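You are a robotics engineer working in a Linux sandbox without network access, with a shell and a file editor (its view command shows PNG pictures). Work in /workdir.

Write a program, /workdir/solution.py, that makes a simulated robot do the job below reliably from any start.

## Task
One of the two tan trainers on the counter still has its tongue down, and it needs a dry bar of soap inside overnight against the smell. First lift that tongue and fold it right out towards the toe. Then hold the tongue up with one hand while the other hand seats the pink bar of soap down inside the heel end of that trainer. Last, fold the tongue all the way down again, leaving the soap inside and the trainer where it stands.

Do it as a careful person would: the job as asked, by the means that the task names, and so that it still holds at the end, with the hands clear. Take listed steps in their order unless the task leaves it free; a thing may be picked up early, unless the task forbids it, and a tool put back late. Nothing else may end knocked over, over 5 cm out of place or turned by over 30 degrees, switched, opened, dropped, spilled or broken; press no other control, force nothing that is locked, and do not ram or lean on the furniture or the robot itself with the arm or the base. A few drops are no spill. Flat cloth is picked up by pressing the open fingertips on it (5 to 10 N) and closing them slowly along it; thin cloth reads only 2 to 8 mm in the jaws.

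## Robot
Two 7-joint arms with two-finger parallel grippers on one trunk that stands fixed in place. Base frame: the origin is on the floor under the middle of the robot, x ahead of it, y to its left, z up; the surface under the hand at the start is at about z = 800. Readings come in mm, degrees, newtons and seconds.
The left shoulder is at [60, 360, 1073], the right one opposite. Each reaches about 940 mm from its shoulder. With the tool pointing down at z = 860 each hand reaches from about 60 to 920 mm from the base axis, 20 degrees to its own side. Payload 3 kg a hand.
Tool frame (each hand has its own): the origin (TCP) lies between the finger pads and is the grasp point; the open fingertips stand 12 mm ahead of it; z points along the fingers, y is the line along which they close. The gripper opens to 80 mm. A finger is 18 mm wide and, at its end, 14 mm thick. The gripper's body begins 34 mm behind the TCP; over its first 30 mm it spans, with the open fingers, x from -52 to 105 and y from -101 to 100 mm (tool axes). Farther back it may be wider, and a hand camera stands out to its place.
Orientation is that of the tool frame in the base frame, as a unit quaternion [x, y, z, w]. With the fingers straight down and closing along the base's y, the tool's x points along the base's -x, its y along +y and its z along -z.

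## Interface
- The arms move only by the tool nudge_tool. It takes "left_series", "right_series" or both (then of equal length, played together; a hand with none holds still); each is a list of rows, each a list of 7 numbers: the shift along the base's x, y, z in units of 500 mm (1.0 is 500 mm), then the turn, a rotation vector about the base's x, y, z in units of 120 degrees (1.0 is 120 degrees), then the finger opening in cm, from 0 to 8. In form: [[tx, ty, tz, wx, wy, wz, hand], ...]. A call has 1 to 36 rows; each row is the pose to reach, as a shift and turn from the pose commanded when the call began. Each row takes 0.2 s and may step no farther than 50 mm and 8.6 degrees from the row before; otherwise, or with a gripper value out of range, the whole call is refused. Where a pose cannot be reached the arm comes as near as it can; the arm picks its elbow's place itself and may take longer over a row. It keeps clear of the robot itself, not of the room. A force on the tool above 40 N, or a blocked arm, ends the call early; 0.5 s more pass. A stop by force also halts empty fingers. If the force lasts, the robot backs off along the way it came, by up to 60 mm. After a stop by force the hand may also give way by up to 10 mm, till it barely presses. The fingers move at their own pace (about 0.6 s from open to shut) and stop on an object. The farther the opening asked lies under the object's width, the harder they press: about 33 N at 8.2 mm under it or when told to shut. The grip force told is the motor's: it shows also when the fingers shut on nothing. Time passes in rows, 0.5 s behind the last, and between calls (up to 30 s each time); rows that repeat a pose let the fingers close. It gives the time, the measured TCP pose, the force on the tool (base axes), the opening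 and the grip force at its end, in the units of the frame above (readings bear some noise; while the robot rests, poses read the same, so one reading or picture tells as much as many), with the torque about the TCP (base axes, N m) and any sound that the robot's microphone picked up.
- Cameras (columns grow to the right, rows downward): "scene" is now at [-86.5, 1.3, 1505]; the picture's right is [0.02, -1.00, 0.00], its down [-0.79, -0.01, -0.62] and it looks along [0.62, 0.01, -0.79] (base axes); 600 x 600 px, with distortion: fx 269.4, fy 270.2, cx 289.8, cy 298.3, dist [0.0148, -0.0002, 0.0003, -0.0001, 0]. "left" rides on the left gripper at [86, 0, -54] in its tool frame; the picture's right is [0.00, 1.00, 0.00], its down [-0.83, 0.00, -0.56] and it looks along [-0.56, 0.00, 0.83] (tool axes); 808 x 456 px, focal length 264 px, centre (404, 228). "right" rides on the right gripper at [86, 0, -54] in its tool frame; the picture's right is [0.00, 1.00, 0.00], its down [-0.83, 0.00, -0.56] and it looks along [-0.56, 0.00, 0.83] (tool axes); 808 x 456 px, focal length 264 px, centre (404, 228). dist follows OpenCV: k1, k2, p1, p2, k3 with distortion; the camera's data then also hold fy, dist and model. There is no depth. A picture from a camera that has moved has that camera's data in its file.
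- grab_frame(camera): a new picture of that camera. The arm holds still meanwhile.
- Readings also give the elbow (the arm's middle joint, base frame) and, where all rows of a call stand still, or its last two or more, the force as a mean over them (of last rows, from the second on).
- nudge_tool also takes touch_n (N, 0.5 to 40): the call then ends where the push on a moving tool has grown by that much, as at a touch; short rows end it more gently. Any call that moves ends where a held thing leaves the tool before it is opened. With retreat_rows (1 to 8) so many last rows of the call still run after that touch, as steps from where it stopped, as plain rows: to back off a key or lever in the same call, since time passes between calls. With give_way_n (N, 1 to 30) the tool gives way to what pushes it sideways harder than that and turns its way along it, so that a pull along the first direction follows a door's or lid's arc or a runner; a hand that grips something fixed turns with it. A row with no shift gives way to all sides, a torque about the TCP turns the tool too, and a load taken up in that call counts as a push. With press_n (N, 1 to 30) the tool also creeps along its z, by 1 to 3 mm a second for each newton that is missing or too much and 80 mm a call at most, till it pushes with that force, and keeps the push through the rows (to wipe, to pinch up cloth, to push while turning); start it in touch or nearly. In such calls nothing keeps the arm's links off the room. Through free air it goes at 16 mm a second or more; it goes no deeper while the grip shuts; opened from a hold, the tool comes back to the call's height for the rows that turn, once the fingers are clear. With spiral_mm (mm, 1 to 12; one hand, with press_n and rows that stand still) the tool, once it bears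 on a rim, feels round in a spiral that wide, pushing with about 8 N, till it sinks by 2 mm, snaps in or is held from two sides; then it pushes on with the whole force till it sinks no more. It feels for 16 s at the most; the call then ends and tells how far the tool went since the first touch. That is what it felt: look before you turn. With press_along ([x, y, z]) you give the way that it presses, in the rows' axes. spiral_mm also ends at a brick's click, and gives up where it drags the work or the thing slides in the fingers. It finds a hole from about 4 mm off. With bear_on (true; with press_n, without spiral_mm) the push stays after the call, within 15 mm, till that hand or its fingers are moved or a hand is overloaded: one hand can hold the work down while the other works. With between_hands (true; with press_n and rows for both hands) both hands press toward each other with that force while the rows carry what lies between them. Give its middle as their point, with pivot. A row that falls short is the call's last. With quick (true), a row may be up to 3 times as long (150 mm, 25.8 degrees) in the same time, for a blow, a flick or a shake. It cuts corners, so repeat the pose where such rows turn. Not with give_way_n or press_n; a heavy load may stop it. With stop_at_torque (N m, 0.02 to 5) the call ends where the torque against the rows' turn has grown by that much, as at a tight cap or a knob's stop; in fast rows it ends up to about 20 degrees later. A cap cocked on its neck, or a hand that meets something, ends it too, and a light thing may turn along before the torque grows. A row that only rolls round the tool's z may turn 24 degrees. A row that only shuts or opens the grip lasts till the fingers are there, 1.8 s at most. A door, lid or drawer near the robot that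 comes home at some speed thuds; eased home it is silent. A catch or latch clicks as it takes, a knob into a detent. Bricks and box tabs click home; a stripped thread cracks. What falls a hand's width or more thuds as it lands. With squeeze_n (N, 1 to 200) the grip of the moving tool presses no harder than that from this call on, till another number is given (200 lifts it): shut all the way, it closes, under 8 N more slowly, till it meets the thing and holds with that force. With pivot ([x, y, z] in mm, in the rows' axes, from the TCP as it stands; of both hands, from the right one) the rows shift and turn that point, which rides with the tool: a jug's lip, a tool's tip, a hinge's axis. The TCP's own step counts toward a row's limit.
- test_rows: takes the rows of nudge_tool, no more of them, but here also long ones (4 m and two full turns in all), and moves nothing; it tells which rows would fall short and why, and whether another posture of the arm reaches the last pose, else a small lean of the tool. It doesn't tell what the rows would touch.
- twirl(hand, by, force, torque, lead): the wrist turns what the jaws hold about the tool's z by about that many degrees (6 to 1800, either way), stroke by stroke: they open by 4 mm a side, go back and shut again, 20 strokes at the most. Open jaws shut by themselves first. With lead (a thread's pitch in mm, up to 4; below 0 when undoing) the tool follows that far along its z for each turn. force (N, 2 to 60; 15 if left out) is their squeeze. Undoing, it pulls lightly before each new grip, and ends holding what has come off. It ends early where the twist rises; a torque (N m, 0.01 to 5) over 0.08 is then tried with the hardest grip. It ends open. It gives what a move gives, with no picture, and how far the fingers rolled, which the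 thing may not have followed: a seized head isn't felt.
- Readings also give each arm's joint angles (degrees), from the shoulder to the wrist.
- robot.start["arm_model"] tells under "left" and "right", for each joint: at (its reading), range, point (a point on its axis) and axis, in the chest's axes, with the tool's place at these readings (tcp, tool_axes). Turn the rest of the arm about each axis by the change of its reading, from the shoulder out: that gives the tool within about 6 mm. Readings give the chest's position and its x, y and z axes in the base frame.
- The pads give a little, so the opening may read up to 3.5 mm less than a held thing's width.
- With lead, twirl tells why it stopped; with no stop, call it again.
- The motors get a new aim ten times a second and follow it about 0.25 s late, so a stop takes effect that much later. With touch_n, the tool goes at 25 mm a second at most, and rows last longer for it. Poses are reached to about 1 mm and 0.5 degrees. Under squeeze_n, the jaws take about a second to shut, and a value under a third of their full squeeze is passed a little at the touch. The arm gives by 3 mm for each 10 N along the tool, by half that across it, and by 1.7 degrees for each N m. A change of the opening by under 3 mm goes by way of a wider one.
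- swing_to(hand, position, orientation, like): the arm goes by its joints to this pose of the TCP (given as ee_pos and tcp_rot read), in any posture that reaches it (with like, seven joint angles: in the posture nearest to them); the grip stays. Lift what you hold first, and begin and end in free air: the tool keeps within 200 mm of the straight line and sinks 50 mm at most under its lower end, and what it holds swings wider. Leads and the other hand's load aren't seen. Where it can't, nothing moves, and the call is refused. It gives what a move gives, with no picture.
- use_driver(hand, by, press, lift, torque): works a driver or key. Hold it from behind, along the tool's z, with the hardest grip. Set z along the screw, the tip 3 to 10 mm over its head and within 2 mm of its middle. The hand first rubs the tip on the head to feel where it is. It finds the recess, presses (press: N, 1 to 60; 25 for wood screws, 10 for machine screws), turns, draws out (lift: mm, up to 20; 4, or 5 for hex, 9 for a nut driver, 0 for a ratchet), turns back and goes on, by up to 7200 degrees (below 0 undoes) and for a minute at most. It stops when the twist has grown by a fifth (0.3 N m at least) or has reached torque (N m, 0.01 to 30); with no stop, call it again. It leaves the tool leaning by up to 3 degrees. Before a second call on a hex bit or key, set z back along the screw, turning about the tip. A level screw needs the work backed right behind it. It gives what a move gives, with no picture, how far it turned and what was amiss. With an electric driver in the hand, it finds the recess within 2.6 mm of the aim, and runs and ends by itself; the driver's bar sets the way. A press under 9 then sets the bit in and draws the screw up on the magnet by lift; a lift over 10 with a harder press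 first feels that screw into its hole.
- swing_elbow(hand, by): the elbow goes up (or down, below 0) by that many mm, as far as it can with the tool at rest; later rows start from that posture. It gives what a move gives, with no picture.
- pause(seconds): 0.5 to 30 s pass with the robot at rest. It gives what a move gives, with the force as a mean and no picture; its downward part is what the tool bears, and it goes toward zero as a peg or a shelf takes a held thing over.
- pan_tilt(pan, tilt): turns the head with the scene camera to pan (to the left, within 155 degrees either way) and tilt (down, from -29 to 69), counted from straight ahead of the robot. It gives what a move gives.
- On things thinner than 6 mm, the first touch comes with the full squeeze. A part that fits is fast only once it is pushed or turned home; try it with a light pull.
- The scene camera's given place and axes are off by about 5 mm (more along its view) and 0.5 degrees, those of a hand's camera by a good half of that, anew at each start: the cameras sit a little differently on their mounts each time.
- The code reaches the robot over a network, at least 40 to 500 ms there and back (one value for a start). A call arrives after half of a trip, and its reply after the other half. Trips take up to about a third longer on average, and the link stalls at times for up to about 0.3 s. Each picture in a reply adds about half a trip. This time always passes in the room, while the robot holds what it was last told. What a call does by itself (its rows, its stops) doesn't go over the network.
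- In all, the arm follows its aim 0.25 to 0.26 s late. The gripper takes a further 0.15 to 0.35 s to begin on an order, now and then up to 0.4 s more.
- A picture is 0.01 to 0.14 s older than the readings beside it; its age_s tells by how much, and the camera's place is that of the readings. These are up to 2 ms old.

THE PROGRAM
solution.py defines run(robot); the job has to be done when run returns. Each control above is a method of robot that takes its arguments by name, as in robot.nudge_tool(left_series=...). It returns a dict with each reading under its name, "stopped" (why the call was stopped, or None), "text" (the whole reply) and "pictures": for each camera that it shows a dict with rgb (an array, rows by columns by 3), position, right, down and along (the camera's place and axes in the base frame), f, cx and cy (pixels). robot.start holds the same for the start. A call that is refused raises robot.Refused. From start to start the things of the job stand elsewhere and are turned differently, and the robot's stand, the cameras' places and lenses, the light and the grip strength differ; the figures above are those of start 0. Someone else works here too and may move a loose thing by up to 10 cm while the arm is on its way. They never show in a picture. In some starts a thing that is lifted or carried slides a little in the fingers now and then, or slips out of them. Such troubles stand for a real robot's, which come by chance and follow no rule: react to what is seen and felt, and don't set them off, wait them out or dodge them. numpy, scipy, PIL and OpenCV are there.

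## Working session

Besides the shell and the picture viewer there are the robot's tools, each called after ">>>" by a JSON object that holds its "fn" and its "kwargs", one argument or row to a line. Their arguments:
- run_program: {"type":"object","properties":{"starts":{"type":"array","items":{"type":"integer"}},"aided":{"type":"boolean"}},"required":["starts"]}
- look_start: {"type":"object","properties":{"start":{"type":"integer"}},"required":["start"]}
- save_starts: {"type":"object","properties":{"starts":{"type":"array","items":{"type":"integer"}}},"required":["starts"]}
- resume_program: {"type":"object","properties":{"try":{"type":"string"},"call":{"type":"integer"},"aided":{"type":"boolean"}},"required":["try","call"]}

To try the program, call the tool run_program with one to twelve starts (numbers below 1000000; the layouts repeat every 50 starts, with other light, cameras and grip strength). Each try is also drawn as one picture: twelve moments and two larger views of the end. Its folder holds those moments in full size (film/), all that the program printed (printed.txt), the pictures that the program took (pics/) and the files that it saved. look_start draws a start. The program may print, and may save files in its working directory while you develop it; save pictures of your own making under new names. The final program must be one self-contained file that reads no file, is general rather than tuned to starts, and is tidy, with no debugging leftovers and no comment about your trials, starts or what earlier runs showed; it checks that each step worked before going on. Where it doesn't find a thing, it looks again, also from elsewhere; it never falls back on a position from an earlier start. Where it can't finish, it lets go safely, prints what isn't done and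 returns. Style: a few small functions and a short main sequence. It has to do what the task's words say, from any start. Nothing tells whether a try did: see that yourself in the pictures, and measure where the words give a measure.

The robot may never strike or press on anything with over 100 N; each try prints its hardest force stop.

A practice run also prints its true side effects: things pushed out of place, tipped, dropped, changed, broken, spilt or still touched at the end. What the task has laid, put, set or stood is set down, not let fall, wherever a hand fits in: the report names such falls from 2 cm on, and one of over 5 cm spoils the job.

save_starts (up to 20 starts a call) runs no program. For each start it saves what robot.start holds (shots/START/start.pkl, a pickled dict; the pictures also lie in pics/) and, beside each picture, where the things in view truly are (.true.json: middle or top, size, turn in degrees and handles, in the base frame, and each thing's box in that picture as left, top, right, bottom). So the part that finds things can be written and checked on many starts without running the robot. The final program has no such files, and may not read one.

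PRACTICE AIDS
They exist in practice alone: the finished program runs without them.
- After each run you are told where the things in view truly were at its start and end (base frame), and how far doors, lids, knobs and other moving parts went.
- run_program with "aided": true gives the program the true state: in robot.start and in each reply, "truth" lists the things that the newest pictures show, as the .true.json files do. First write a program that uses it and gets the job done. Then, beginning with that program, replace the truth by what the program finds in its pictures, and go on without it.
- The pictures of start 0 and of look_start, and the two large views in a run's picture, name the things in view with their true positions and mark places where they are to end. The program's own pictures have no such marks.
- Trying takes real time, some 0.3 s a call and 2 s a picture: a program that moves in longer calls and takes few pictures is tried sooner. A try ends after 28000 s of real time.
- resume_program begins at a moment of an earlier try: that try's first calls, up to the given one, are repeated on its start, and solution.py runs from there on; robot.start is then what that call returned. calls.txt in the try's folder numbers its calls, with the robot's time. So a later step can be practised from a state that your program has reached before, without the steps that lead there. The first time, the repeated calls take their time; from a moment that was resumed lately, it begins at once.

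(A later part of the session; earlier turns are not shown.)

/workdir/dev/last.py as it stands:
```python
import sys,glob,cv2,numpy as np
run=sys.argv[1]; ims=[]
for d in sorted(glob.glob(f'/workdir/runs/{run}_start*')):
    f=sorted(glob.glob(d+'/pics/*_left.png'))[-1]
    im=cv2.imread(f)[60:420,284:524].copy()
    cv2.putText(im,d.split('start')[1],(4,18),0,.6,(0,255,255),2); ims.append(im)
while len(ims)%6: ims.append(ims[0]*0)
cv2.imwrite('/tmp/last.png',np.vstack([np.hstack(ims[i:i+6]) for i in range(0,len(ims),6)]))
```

View /tmp/last.png

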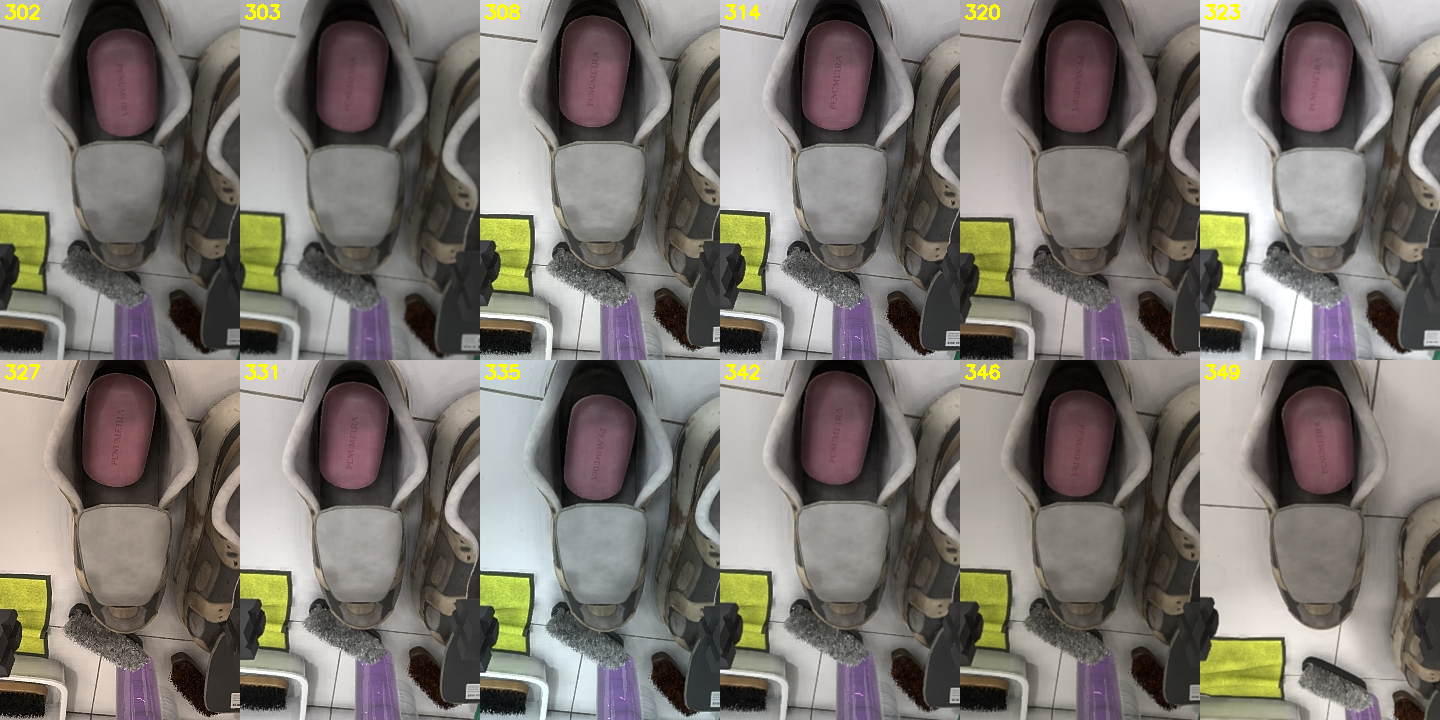

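>>> {"fn": "run_program", "kwargs": {
  "starts": [400,401,404,405,406,407,409,410,411,412,413,415]
}}

```text
start 400: the program ran to its end; ended at 251 s after 155 calls; force stops 0; side effects: none; picture: runs/055_start400/film.png
truly, at the start (base frame, mm): right shoe tongue middle [652.0, 64.0, 904.0], turned to -0.0 degrees (shut 0.0, open 160.0); bar of soap middle [370.0, -86.0, 815.0], turned -7.0 degrees; inside of the right trainer top [645.0, 61.0, 836.0], turned 8.0 degrees; tile cleaner bottle trigger middle [847.0, -306.0, 1025.0], turned to -0.0 degrees (shut 0.0, open 20.0); dial middle [720.0, -350.0, 848.0], turned to 0.0 degrees (shut 0.0, open 355.0); tile cleaner bottle middle [860.0, -340.0, 935.0], turned -70.0 degrees; shoelace middle [583.0, -191.0, 802.0]; sponge middle [750.0, -265.0, 816.0]; left tan trainer middle [661.0, 192.0, 861.0], turned 10.0 degrees; bottle cap middle [904.0, 126.0, 1028.0], turned -140.0 degrees; kitchen timer middle [720.0, -350.0, 817.0], turned -100.0 degrees; right tan trainer middle [644.0, 63.0, 861.0], turned 8.0 degrees; shoelace middle [582.0, -336.0, 802.0]; yellow-green cloth middle [832.0, -108.0, 806.0]
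truly, at the end (base frame, mm): right shoe tongue middle [653.0, 62.0, 904.0], turned to -0.0 degrees (shut 0.0, open 160.0); bar of soap middle [571.0, 47.0, 851.0], turned 1.0 degrees; inside of the right trainer top [646.0, 58.0, 836.0], turned 9.0 degrees; dryer door middle [596.0, -606.0, 1022.0], turned to 0.0 degrees (shut 0.0, open 115.0); toothbrush middle [688.0, 338.0, 863.0], turned 51.0 degrees; shoelace middle [582.0, -336.0, 802.0]
truly, parts that move: right shoe tongue turns from 0 (shut) to 160 (open) degrees: -0 at the start, -0 to 160 on the way, -0 at the end; tile cleaner bottle trigger turns from 0 (shut) to 20 (open) degrees: -0 at the start, -0 to -0 on the way, -0 at the end; dial turns from 0 (shut) to 355 (open) degrees: 0 at the start, 0 to 0 on the way, 0 at the end; dryer door turns from 0 (shut) to 115 (open) degrees: 0 at the start, 0 to 0 on the way, 0 at the end; left shoe tongue turns from 0 (shut) to 160 (open) degrees: 159.7 at the start, 159.7 to 159.7 on the way, 159.7 at the end
Done: the soap lies in the heel and the tongue is down.

start 401: the program ran to its end; ended at 293 s after 157 calls; force stops 0; side effects: none; picture: runs/055_start401/film.png
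truly, at the start (base frame, mm): right shoe tongue middle [602.0, 64.0, 904.0], turned to -0.0 degrees (shut 0.0, open 160.0); bar of soap middle [340.0, -127.0, 815.0], turned -151.0 degrees; inside of the right trainer top [595.0, 61.0, 836.0], turned 8.0 degrees; tile cleaner bottle trigger middle [797.0, -306.0, 1025.0], turned to -0.0 degrees (shut 0.0, open 20.0); toothbrush middle [638.0, 338.0, 863.0], turned 51.0 degrees; dial middle [670.0, -350.0, 848.0], turned to 0.0 degrees (shut 0.0, open 355.0); tile cleaner bottle middle [810.0, -340.0, 935.0], turned -70.0 degrees; sponge middle [700.0, -265.0, 816.0]; left shoe tongue middle [736.0, 214.0, 892.0], turned to 159.7 degrees (shut 0.0, open 160.0); clear plastic box middle [647.0, 336.0, 830.0], turned -78.0 degrees; shoelace middle [533.0, -191.0, 802.0]; kitchen timer middle [670.0, -350.0, 817.0], turned -100.0 degrees; left tan trainer middle [611.0, 192.0, 861.0], turned 10.0 degrees; clear lid middle [646.0, 341.0, 802.0], turned -78.0 degrees; bottle cap middle [854.0, 126.0, 1028.0], turned -140.0 degrees; yellow-green cloth middle [782.0, -108.0, 806.0]
truly, at the end (base frame, mm): right shoe tongue middle [603.0, 64.0, 904.0], turned to -0.0 degrees (shut 0.0, open 160.0); bar of soap middle [517.0, 47.0, 851.0], turned -179.0 degrees; inside of the right trainer top [596.0, 61.0, 836.0], turned 9.0 degrees; dryer door middle [546.0, -606.0, 1022.0], turned to 0.0 degrees (shut 0.0, open 115.0); toothbrush middle [638.0, 338.0, 863.0], turned 51.0 degrees; shoelace middle [532.0, -336.0, 802.0]; clear plastic box middle [647.0, 336.0, 830.0], turned -78.0 degrees; clear lid middle [646.0, 341.0, 802.0], turned -78.0 degrees; left tan trainer middle [611.0, 192.0, 861.0], turned 10.0 degrees
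truly, parts that move: right shoe tongue turns from 0 (shut) to 160 (open) degrees: -0 at the start, -0 to 158.5 on the way, -0 at the end; tile cleaner bottle trigger turns from 0 (shut) to 20 (open) degrees: -0 at the start, -0 to -0 on the way, -0 at the end; dial turns from 0 (shut) to 355 (open) degrees: 0 at the start, 0 to 0 on the way, 0 at the end; left shoe tongue turns from 0 (shut) to 160 (open) degrees: 159.7 at the start, 159.7 to 159.7 on the way, 159.7 at the end; dryer door turns from 0 (shut) to 115 (open) degrees: 0 at the start, 0 to 0 on the way, 0 at the end; spray switch turns from 0 (shut) to 22 (open) degrees: -0 at the start, -0 to -0 on the way, -0 at the end
Done: the soap lies in the heel and the tongue is down.

start 404: the program ran to its end; ended at 283 s after 157 calls; force stops 0; side effects: none; picture: runs/055_start404/film.png
truly, at the start (base frame, mm): right shoe tongue middle [602.0, 115.0, 904.0], turned to -0.0 degrees (shut 0.0, open 160.0); bar of soap middle [334.0, -31.0, 815.0], turned -32.0 degrees; inside of the right trainer top [595.0, 111.0, 836.0], turned 8.0 degrees; tile cleaner bottle trigger middle [797.0, -256.0, 1025.0], turned to -0.0 degrees (shut 0.0, open 20.0); tile cleaner bottle middle [810.0, -290.0, 935.0], turned -70.0 degrees; sponge middle [700.0, -215.0, 816.0]; dial middle [670.0, -300.0, 848.0], turned to 0.0 degrees (shut 0.0, open 355.0); yellow-green cloth middle [782.0, -58.0, 806.0]; left shoe tongue middle [736.0, 264.0, 892.0], turned to 159.7 degrees (shut 0.0, open 160.0); bottle cap middle [854.0, 176.0, 1028.0], turned -140.0 degrees; shoelace middle [533.0, -141.0, 802.0]; toothbrush middle [638.0, 388.0, 863.0], turned 51.0 degrees; kitchen timer middle [670.0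, -300.0, 817.0], turned -100.0 degrees; left tan trainer middle [611.0, 242.0, 861.0], turned 10.0 degrees; right tan trainer middle [594.0, 113.0, 861.0], turned 8.0 degrees; clear plastic box middle [647.0, 387.0, 830.0], turned -78.0 degrees
truly, at the end (base frame, mm): right shoe tongue middle [600.0, 117.0, 904.0], turned to -0.0 degrees (shut 0.0, open 160.0); bar of soap middle [520.0, 103.0, 851.0], turned -1.0 degrees; inside of the right trainer top [593.0, 113.0, 836.0], turned 8.0 degrees; dryer door middle [546.0, -556.0, 1022.0], turned to 0.0 degrees (shut 0.0, open 115.0); toothbrush middle [638.0, 388.0, 863.0], turned 51.0 degrees; clear plastic box middle [647.0, 387.0, 830.0], turned -78.0 degrees; shoelace middle [532.0, -285.0, 802.0]; left tan trainer middle [611.0, 242.0, 861.0], turned 10.0 degrees; clear lid middle [646.0, 391.0, 802.0], turned -78.0 degrees; dryer heat knob middle [547.0, -625.0, 836.0], turned to 0.0 degrees (shut 0.0, open 90.0)
truly, parts that move: right shoe tongue turns from 0 (shut) to 160 (open) degrees: -0 at the start, -0 to 158.9 on the way, -0 at the end; tile cleaner bottle trigger turns from 0 (shut) to 20 (open) degrees: -0 at the start, -0 to -0 on the way, -0 at the end; dial turns from 0 (shut) to 355 (open) degrees: 0 at the start, 0 to 0 on the way, 0 at the end; left shoe tongue turns from 0 (shut) to 160 (open) degrees: 159.7 at the start, 159.7 to 159.7 on the way, 159.7 at the end; dryer door turns from 0 (shut) to 115 (open) degrees: 0 at the start, 0 to 0 on the way, 0 at the end; dryer heat knob turns from 0 (shut) to 90 (open) degrees: 0 at the start, 0 to 0 on the way, 0 at the end
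Done: the soap lies in the heel and the tongue is down.

start 405: the program ran to its end; ended at 322 s after 155 calls; force stops 0; side effects: none; picture: runs/055_start405/film.png
truly, at the start (base frame, mm): right shoe tongue middle [652.0, 14.0, 904.0], turned to -0.0 degrees (shut 0.0, open 160.0); bar of soap middle [377.0, -180.0, 815.0], turned -62.0 degrees; inside of the right trainer top [645.0, 11.0, 836.0], turned 8.0 degrees; left tan trainer middle [661.0, 142.0, 861.0], turned 10.0 degrees; toothbrush middle [688.0, 288.0, 863.0], turned 51.0 degrees; tile cleaner bottle trigger middle [847.0, -356.0, 1025.0], turned to -0.0 degrees (shut 0.0, open 20.0); left shoe tongue middle [786.0, 164.0, 892.0], turned to 159.7 degrees (shut 0.0, open 160.0); shoelace middle [583.0, -241.0, 802.0]; right tan trainer middle [644.0, 13.0, 861.0], turned 8.0 degrees; bottle cap middle [904.0, 76.0, 1028.0], turned -140.0 degrees; clear plastic box middle [697.0, 286.0, 830.0], turned -78.0 degrees; shoelace middle [582.0, -386.0, 802.0]; dial middle [720.0, -400.0, 848.0], turned to 0.0 degrees (shut 0.0, open 355.0); clear lid middle [696.0, 291.0, 802.0], turned -78.0 degrees
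truly, at the end (base frame, mm): right shoe tongue middle [653.0, 13.0, 904.0], turned to -0.0 degrees (shut 0.0, open 160.0); bar of soap middle [572.0, -4.0, 851.0], turned 2.0 degrees; inside of the right trainer top [646.0, 9.0, 836.0], turned 10.0 degrees; dryer door middle [595.0, -656.0, 1022.0], turned to 0.0 degrees (shut 0.0, open 115.0); shoelace middle [582.0, -386.0, 802.0]; dark grey rag middle [539.0, 665.0, 807.0]; toothbrush middle [688.0, 288.0, 863.0], turned 51.0 degrees
truly, parts that move: right shoe tongue turns from 0 (shut) to 160 (open) degrees: -0 at the start, -0 to 159.7 on the way, -0 at the end; tile cleaner bottle trigger turns from 0 (shut) to 20 (open) degrees: -0 at the start, -0 to -0 on the way, -0 at the end; left shoe tongue turns from 0 (shut) to 160 (open) degrees: 159.7 at the start, 159.7 to 159.7 on the way, 159.7 at the end; dial turns from 0 (shut) to 355 (open) degrees: 0 at the start, 0 to 0 on the way, 0 at the end; dryer door turns from 0 (shut) to 115 (open) degrees: 0 at the start, 0 to 0 on the way, 0 at the end
Done: the soap lies in the heel and the tongue is down.

start 406: the program ran to its end; ended at 271 s after 155 calls; force stops 0; side effects: none; picture: runs/055_start406/film.png
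truly, at the start (base frame, mm): right shoe tongue middle [702.0, 64.0, 904.0], turned to -0.0 degrees (shut 0.0, open 160.0); bar of soap middle [527.0, -132.0, 815.0], turned 14.0 degrees; inside of the right trainer top [695.0, 61.0, 836.0], turned 8.0 degrees; left tan trainer middle [711.0, 192.0, 861.0], turned 10.0 degrees; toothbrush middle [738.0, 338.0, 863.0], turned 51.0 degrees; left shoe tongue middle [836.0, 214.0, 892.0], turned to 159.7 degrees (shut 0.0, open 160.0); clear plastic box middle [747.0, 336.0, 830.0], turned -78.0 degrees; right tan trainer middle [694.0, 63.0, 861.0], turned 8.0 degrees; clear lid middle [746.0, 341.0, 802.0], turned -78.0 degrees; bottle cap middle [954.0, 126.0, 1028.0], turned -140.0 degrees; shoelace middle [633.0, -191.0, 802.0]
truly, at the end (base frame, mm): right shoe tongue middle [702.0, 63.0, 904.0], turned to -0.0 degrees (shut 0.0, open 160.0); bar of soap middle [617.0, 48.0, 851.0], turned 0.0 degrees; inside of the right trainer top [695.0, 60.0, 836.0], turned 8.0 degrees; dryer door middle [646.0, -606.0, 1022.0], turned to 0.0 degrees (shut 0.0, open 115.0)
truly, parts that move: right shoe tongue turns from 0 (shut) to 160 (open) degrees: -0 at the start, -0 to 158.8 on the way, -0 at the end; left shoe tongue turns from 0 (shut) to 160 (open) degrees: 159.7 at the start, 159.7 to 159.7 on the way, 159.7 at the end; dryer door turns from 0 (shut) to 115 (open) degrees: 0 at the start, 0 to 0 on the way, 0 at the end; dial turns from 0 (shut) to 355 (open) degrees: 0 at the start, 0 to 0 on the way, 0 at the end; tile cleaner bottle trigger turns from 0 (shut) to 20 (open) degrees: -0 at the start, -0 to -0 on the way, -0 at the end
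Done: the soap lies in the heel and the tongue is down.

start 407: the program ran to its end; ended at 278 s after 153 calls; force stops 0; side effects: none; picture: runs/055_start407/film.png
truly, at the start (base frame, mm): right shoe tongue middle [702.0, 64.0, 904.0], turned to -0.0 degrees (shut 0.0, open 160.0); bar of soap middle [487.0, -114.0, 815.0], turned 156.0 degrees; inside of the right trainer top [695.0, 61.0, 836.0], turned 8.0 degrees; tile cleaner bottle trigger middle [897.0, -306.0, 1025.0], turned to -0.0 degrees (shut 0.0, open 20.0); toothbrush middle [738.0, 338.0, 863.0], turned 51.0 degrees; left tan trainer middle [711.0, 192.0, 861.0], turned 10.0 degrees; clear plastic box middle [747.0, 336.0, 830.0], turned -78.0 degrees; left shoe tongue middle [836.0, 214.0, 892.0], turned to 159.7 degrees (shut 0.0, open 160.0); shoelace middle [633.0, -191.0, 802.0]; dial middle [770.0, -350.0, 848.0], turned to 0.0 degrees (shut 0.0, open 355.0); clear lid middle [746.0, 341.0, 802.0], turned -78.0 degrees; sponge middle [800.0, -265.0, 816.0]; shoelace middle [632.0, -336.0, 802.0]; right tan trainer middle [694.0, 63.0, 861.0], turned 8.0 degrees; tile cleaner bottle middle [910.0, -340.0, 935.0], turned -70.0 degrees; kitchen timer middle [770.0, -350.0, 817.0], turned -100.0 degrees
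truly, at the end (base frame, mm): right shoe tongue middle [705.0, 66.0, 904.0], turned to -0.0 degrees (shut 0.0, open 160.0); bar of soap middle [617.0, 50.0, 851.0], turned 180.0 degrees; inside of the right trainer top [699.0, 63.0, 836.0], turned 7.0 degrees; dryer door middle [646.0, -606.0, 1022.0], turned to 0.0 degrees (shut 0.0, open 115.0)
truly, parts that move: right shoe tongue turns from 0 (shut) to 160 (open) degrees: -0 at the start, -0 to 159.3 on the way, -0 at the end; tile cleaner bottle trigger turns from 0 (shut) to 20 (open) degrees: -0 at the start, -0 to -0 on the way, -0 at the end; left shoe tongue turns from 0 (shut) to 160 (open) degrees: 159.7 at the start, 159.7 to 159.7 on the way, 159.7 at the end; dial turns from 0 (shut) to 355 (open) degrees: 0 at the start, 0 to 0 on the way, 0 at the end; dryer door turns from 0 (shut) to 115 (open) degrees: 0 at the start, 0 to 0 on the way, 0 at the end
Done: the soap lies in the heel and the tongue is down.

start 409: the program ran to its end; ended at 270 s after 157 calls; force stops 0; side effects: none; picture: runs/055_start409/film.png
truly, at the start (base frame, mm): right shoe tongue middle [652.0, 64.0, 904.0], turned to -0.0 degrees (shut 0.0, open 160.0); bar of soap middle [418.0, -96.0, 815.0], turned -136.0 degrees; inside of the right trainer top [645.0, 61.0, 836.0], turned 8.0 degrees; tile cleaner bottle trigger middle [847.0, -306.0, 1025.0], turned to -0.0 degrees (shut 0.0, open 20.0); shoelace middle [583.0, -191.0, 802.0]; dial middle [720.0, -350.0, 848.0], turned to 0.0 degrees (shut 0.0, open 355.0); sponge middle [750.0, -265.0, 816.0]; shoelace middle [582.0, -336.0, 802.0]; left tan trainer middle [661.0, 192.0, 861.0], turned 10.0 degrees; kitchen timer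 middle [720.0, -350.0, 817.0], turned -100.0 degrees; tile cleaner bottle middle [860.0, -340.0, 935.0], turned -70.0 degrees; toothbrush middle [688.0, 338.0, 863.0], turned 51.0 degrees; right tan trainer middle [644.0, 63.0, 861.0], turned 8.0 degrees; left shoe tongue middle [786.0, 214.0, 892.0], turned to 159.7 degrees (shut 0.0, open 160.0); yellow-green cloth middle [832.0, -108.0, 806.0]; clear plastic box middle [697.0, 336.0, 830.0], turned -78.0 degrees
truly, at the end (base frame, mm): right shoe tongue middle [649.0, 64.0, 904.0], turned to -0.0 degrees (shut 0.0, open 160.0); bar of soap middle [561.0, 47.0, 851.0], turned 178.0 degrees; inside of the right trainer top [642.0, 60.0, 836.0], turned 7.0 degrees; dryer door middle [596.0, -606.0, 1022.0], turned to 0.0 degrees (shut 0.0, open 115.0); toothbrush middle [688.0, 338.0, 863.0], turned 51.0 degrees; shoelace middle [582.0, -336.0, 802.0]
truly, parts that move: right shoe tongue turns from 0 (shut) to 160 (open) degrees: -0 at the start, -0 to 160 on the way, -0 at the end; tile cleaner bottle trigger turns from 0 (shut) to 20 (open) degrees: -0 at the start, -0 to -0 on the way, -0 at the end; dial turns from 0 (shut) to 355 (open) degrees: 0 at the start, 0 to 0 on the way, 0 at the end; left shoe tongue turns from 0 (shut) to 160 (open) degrees: 159.7 at the start, 159.7 to 159.7 on the way, 159.7 at the end; dryer door turns from 0 (shut) to 115 (open) degrees: 0 at the start, 0 to 0 on the way, 0 at the end
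Done: the soap lies in the heel and the tongue is down.

start 410: the program ran to its end; ended at 279 s after 155 calls; force stops 0; side effects: none; picture: runs/055_start410/film.png
truly, at the start (base frame, mm): right shoe tongue middle [702.0, 115.0, 904.0], turned to -0.0 degrees (shut 0.0, open 160.0); bar of soap middle [496.0, -124.0, 815.0], turned -127.0 degrees; inside of the right trainer top [695.0, 111.0, 836.0], turned 8.0 degrees; tile cleaner bottle trigger middle [897.0, -256.0, 1025.0], turned to -0.0 degrees (shut 0.0, open 20.0); left tan trainer middle [711.0, 242.0, 861.0], turned 10.0 degrees; toothbrush middle [738.0, 388.0, 863.0], turned 51.0 degrees; right tan trainer middle [694.0, 113.0, 861.0], turned 8.0 degrees; left shoe tongue middle [836.0, 264.0, 892.0], turned to 159.7 degrees (shut 0.0, open 160.0); dryer door middle [646.0, -556.0, 1022.0], turned to 0.0 degrees (shut 0.0, open 115.0); dial middle [770.0, -300.0, 848.0], turned to 0.0 degrees (shut 0.0, open 355.0); clear plastic box middle [747.0, 387.0, 830.0], turned -78.0 degrees; shoelace middle [632.0, -285.0, 802.0]; clear lid middle [746.0, 391.0, 802.0], turned -78.0 degrees; shoelace middle [633.0, -141.0, 802.0]; kitchen timer middle [770.0, -300.0, 817.0], turned -100.0 degrees; tile cleaner bottle middle [910.0, -290.0, 935.0], turned -70.0 degrees
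truly, at the end (base frame, mm): right shoe tongue middle [700.0, 114.0, 904.0], turned to -0.0 degrees (shut 0.0, open 160.0); bar of soap middle [614.0, 98.0, 851.0], turned -180.0 degrees; inside of the right trainer top [693.0, 110.0, 836.0], turned 8.0 degrees; dryer door middle [646.0, -556.0, 1022.0], turned to 0.0 degrees (shut 0.0, open 115.0)
truly, parts that move: right shoe tongue turns from 0 (shut) to 160 (open) degrees: -0 at the start, -0 to 160 on the way, -0 at the end; tile cleaner bottle trigger turns from 0 (shut) to 20 (open) degrees: -0 at the start, -0 to -0 on the way, -0 at the end; left shoe tongue turns from 0 (shut) to 160 (open) degrees: 159.7 at the start, 159.7 to 159.7 on the way, 159.7 at the end; dryer door turns from 0 (shut) to 115 (open) degrees: 0 at the start, 0 to 0 on the way, 0 at the end; dial turns from 0 (shut) to 355 (open) degrees: 0 at the start, 0 to 0 on the way, 0 at the end
Done: the soap lies in the heel and the tongue is down.

start 411: the program ran to its end; ended at 256 s after 159 calls; force stops 0; side effects: none; picture: runs/055_start411/film.png
truly, at the start (base frame, mm): right shoe tongue middle [652.0, 64.0, 904.0], turned to -0.0 degrees (shut 0.0, open 160.0); bar of soap middle [377.0, -123.0, 815.0], turned -45.0 degrees; inside of the right trainer top [645.0, 61.0, 836.0], turned 8.0 degrees; toothbrush middle [688.0, 338.0, 863.0], turned 51.0 degrees; tile cleaner bottle trigger middle [847.0, -306.0, 1025.0], turned to -0.0 degrees (shut 0.0, open 20.0); clear plastic box middle [697.0, 336.0, 830.0], turned -78.0 degrees; left tan trainer middle [661.0, 192.0, 861.0], turned 10.0 degrees; left shoe tongue middle [786.0, 214.0, 892.0], turned to 159.7 degrees (shut 0.0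, open 160.0); dryer door middle [596.0, -606.0, 1022.0], turned to 0.0 degrees (shut 0.0, open 115.0); shoelace middle [583.0, -191.0, 802.0]; shoelace middle [582.0, -336.0, 802.0]; clear lid middle [696.0, 341.0, 802.0], turned -78.0 degrees; dial middle [720.0, -350.0, 848.0], turned to 0.0 degrees (shut 0.0, open 355.0); spray switch middle [799.0, 637.0, 1125.0], turned to -0.0 degrees (shut 0.0, open 22.0); spray head middle [819.0, 633.0, 1105.0], turned to 0.0 degrees (shut -25.0, open 30.0); kitchen timer middle [720.0, -350.0, 817.0], turned -100.0 degrees
truly, at the end (base frame, mm): right shoe tongue middle [653.0, 62.0, 904.0], turned to -0.0 degrees (shut 0.0, open 160.0); bar of soap middle [574.0, 47.0, 851.0], turned 0.0 degrees; inside of the right trainer top [646.0, 58.0, 836.0], turned 9.0 degrees; dryer door middle [596.0, -606.0, 1022.0], turned to 0.0 degrees (shut 0.0, open 115.0); toothbrush middle [688.0, 338.0, 863.0], turned 51.0 degrees; shoelace middle [582.0, -336.0, 802.0]
truly, parts that move: right shoe tongue turns from 0 (shut) to 160 (open) degrees: -0 at the start, -0 to 160 on the way, -0 at the end; tile cleaner bottle trigger turns from 0 (shut) to 20 (open) degrees: -0 at the start, -0 to -0 on the way, -0 at the end; left shoe tongue turns from 0 (shut) to 160 (open) degrees: 159.7 at the start, 159.7 to 159.7 on the way, 159.7 at the end; dryer door turns from 0 (shut) to 115 (open) degrees: 0 at the start, 0 to 0 on the way, 0 at the end; dial turns from 0 (shut) to 355 (open) degrees: 0 at the start, 0 to 0 on the way, 0 at the end; spray switch turns from 0 (shut) to 22 (open) degrees: -0 at the start, -0 to -0 on the way, -0 at the end; spray head turns from -25 (shut) to 30 (open) degrees: 0 at the start, 0 to 0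 on the way, 0 at the end
Done: the soap lies in the heel and the tongue is down.

start 412: the program ran to its end; ended at 278 s after 156 calls; force stops 0; side effects: none; picture: runs/055_start412/film.png
truly, at the start (base frame, mm): right shoe tongue middle [702.0, 114.0, 904.0], turned to -0.0 degrees (shut 0.0, open 160.0); bar of soap middle [420.0, -29.0, 815.0], turned -147.0 degrees; inside of the right trainer top [695.0, 111.0, 836.0], turned 8.0 degrees; tile cleaner bottle trigger middle [897.0, -256.0, 1025.0], turned to -0.0 degrees (shut 0.0, open 20.0); left tan trainer middle [711.0, 242.0, 861.0], turned 10.0 degrees; toothbrush middle [738.0, 388.0, 863.0], turned 51.0 degrees; shoelace middle [633.0, -141.0, 802.0]; shoelace middle [632.0, -286.0, 802.0]; right tan trainer middle [694.0, 113.0, 861.0], turned 8.0 degrees; dial middle [770.0, -300.0, 848.0], turned to 0.0 degrees (shut 0.0, open 355.0); clear plastic box middle [747.0, 386.0, 830.0], turned -78.0 degrees; dryer door middle [646.0, -556.0, 1022.0], turned to 0.0 degrees (shut 0.0, open 115.0); clear lid middle [746.0, 391.0, 802.0], turned -78.0 degrees
truly, at the end (base frame, mm): right shoe tongue middle [703.0, 115.0, 904.0], turned to -0.0 degrees (shut 0.0, open 160.0); bar of soap middle [618.0, 97.0, 851.0], turned -177.0 degrees; inside of the right trainer top [696.0, 111.0, 836.0], turned 10.0 degrees; dryer door middle [646.0, -556.0, 1022.0], turned to 0.0 degrees (shut 0.0, open 115.0)
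truly, parts that move: right shoe tongue turns from 0 (shut) to 160 (open) degrees: -0 at the start, -0 to 158.4 on the way, -0 at the end; tile cleaner bottle trigger turns from 0 (shut) to 20 (open) degrees: -0 at the start, -0 to -0 on the way, -0 at the end; dial turns from 0 (shut) to 355 (open) degrees: 0 at the start, 0 to 0 on the way, 0 at the end; dryer door turns from 0 (shut) to 115 (open) degrees: 0 at the start, 0 to 0 on the way, 0 at the end; left shoe tongue turns from 0 (shut) to 160 (open) degrees: 159.7 at the start, 159.7 to 159.7 on the way, 159.7 at the end
Done: the soap lies in the heel and the tongue is down.

start 413: the program ran to its end; ended at 266 s after 155 calls; force stops 0; side effects: none; picture: runs/055_start413/film.png
truly, at the start (base frame, mm): right shoe tongue middle [652.0, 64.0, 904.0], turned to -0.0 degrees (shut 0.0, open 160.0); bar of soap middle [427.0, -161.0, 815.0], turned -49.0 degrees; inside of the right trainer top [645.0, 61.0, 836.0], turned 8.0 degrees; tile cleaner bottle trigger middle [847.0, -306.0, 1025.0], turned to -0.0 degrees (shut 0.0, open 20.0); left tan trainer middle [661.0, 192.0, 861.0], turned 10.0 degrees; right tan trainer middle [644.0, 63.0, 861.0], turned 8.0 degrees; shoelace middle [583.0, -191.0, 802.0]; toothbrush middle [688.0, 338.0, 863.0], turned 51.0 degrees; left shoe tongue middle [786.0, 214.0, 892.0], turned to 159.7 degrees (shut 0.0, open 160.0); dial middle [720.0, -350.0, 848.0], turned to 0.0 degrees (shut 0.0, open 355.0); shoelace middle [582.0, -336.0, 802.0]; dryer door middle [596.0, -606.0, 1022.0], turned to 0.0 degrees (shut 0.0, open 115.0); clear plastic box middle [697.0, 336.0, 830.0], turned -78.0 degrees; sponge middle [750.0, -265.0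, 816.0]; kitchen timer middle [720.0, -350.0, 817.0], turned -100.0 degrees; bottle cap middle [904.0, 126.0, 1028.0], turned -140.0 degrees
truly, at the end (base frame, mm): right shoe tongue middle [652.0, 64.0, 904.0], turned to -0.0 degrees (shut 0.0, open 160.0); bar of soap middle [577.0, 50.0, 850.0], turned 4.0 degrees; inside of the right trainer top [646.0, 60.0, 836.0], turned 10.0 degrees; dryer door middle [596.0, -606.0, 1022.0], turned to 0.0 degrees (shut 0.0, open 115.0); toothbrush middle [688.0, 338.0, 863.0], turned 51.0 degrees; shoelace middle [582.0, -336.0, 802.0]
truly, parts that move: right shoe tongue turns from 0 (shut) to 160 (open) degrees: -0 at the start, -0 to 160 on the way, -0 at the end; tile cleaner bottle trigger turns from 0 (shut) to 20 (open) degrees: -0 at the start, -0 to -0 on the way, -0 at the end; left shoe tongue turns from 0 (shut) to 160 (open) degrees: 159.7 at the start, 159.7 to 159.7 on the way, 159.7 at the end; dial turns from 0 (shut) to 355 (open) degrees: 0 at the start, 0 to 0 on the way, 0 at the end; dryer door turns from 0 (shut) to 115 (open) degrees: 0 at the start, 0 to 0 on the way, 0 at the end
Done: the soap lies in the heel and the tongue is down.

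start 415: the program ran to its end; ended at 272 s after 155 calls; force stops 0; side effects: none; picture: runs/055_start415/film.png
truly, at the start (base frame, mm): right shoe tongue middle [652.0, 65.0, 904.0], turned to -0.0 degrees (shut 0.0, open 160.0); bar of soap middle [392.0, -96.0, 815.0], turned -125.0 degrees; inside of the right trainer top [645.0, 61.0, 836.0], turned 8.0 degrees; tile cleaner bottle trigger middle [847.0, -306.0, 1025.0], turned to -0.0 degrees (shut 0.0, open 20.0); spray switch middle [799.0, 637.0, 1125.0], turned to -0.0 degrees (shut 0.0, open 22.0); toothbrush middle [688.0, 338.0, 863.0], turned 51.0 degrees; spray head middle [819.0, 633.0, 1105.0], turned to 0.0 degrees (shut -25.0, open 30.0); dryer door middle [596.0, -606.0, 1022.0], turned to 0.0 degrees (shut 0.0, open 115.0); dial middle [720.0, -350.0, 848.0], turned to 0.0 degrees (shut 0.0, open 355.0); left shoe tongue middle [786.0, 214.0, 892.0], turned to 159.7 degrees (shut 0.0, open 160.0); clear plastic box middle [697.0, 337.0, 830.0], turned -78.0 degrees; shoelace middle [582.0, -335.0, 802.0]; shoelace middle [583.0, -191.0, 802.0]; left tan trainer middle [661.0, 192.0, 861.0], turned 10.0 degrees; kitchen timer middle [720.0, -350.0, 817.0], turned -100.0 degrees; tile cleaner bottle middle [860.0, -340.0, 935.0], turned -70.0 degrees
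truly, at the end (base frame, mm): right shoe tongue middle [650.0, 65.0, 904.0], turned to -0.0 degrees (shut 0.0, open 160.0); bar of soap middle [563.0, 47.0, 851.0], turned 178.0 degrees; inside of the right trainer top [644.0, 61.0, 836.0], turned 8.0 degrees; dryer door middle [596.0, -606.0, 1022.0], turned to 0.0 degrees (shut 0.0, open 115.0); toothbrush middle [688.0, 338.0, 863.0], turned 51.0 degrees; shoelace middle [582.0, -335.0, 802.0]
truly, parts that move: right shoe tongue turns from 0 (shut) to 160 (open) degrees: -0 at the start, -0 to 159.3 on the way, -0 at the end; tile cleaner bottle trigger turns from 0 (shut) to 20 (open) degrees: -0 at the start, -0 to -0 on the way, -0 at the end; spray switch turns from 0 (shut) to 22 (open) degrees: -0 at the start, -0 to -0 on the way, -0 at the end; spray head turns from -25 (shut) to 30 (open) degrees: 0 at the start, 0 to 0 on the way, 0 at the end; dryer door turns from 0 (shut) to 115 (open) degrees: 0 at the start, 0 to 0 on the way, 0 at the end; dial turns from 0 (shut) to 355 (open) degrees: 0 at the start, 0 to 0 on the way, 0 at the end; left shoe tongue turns from 0 (shut) to 160 (open) degrees: 159.7 at the start, 159.7 to 159.7 on the way, 159.7 at the end
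Done: the soap lies in the heel and the tongue is down.
```

```bash
cd /workdir; python dev/last.py 055; cp /tmp/last.png /tmp/last055.png
```

```text
(no output)
```

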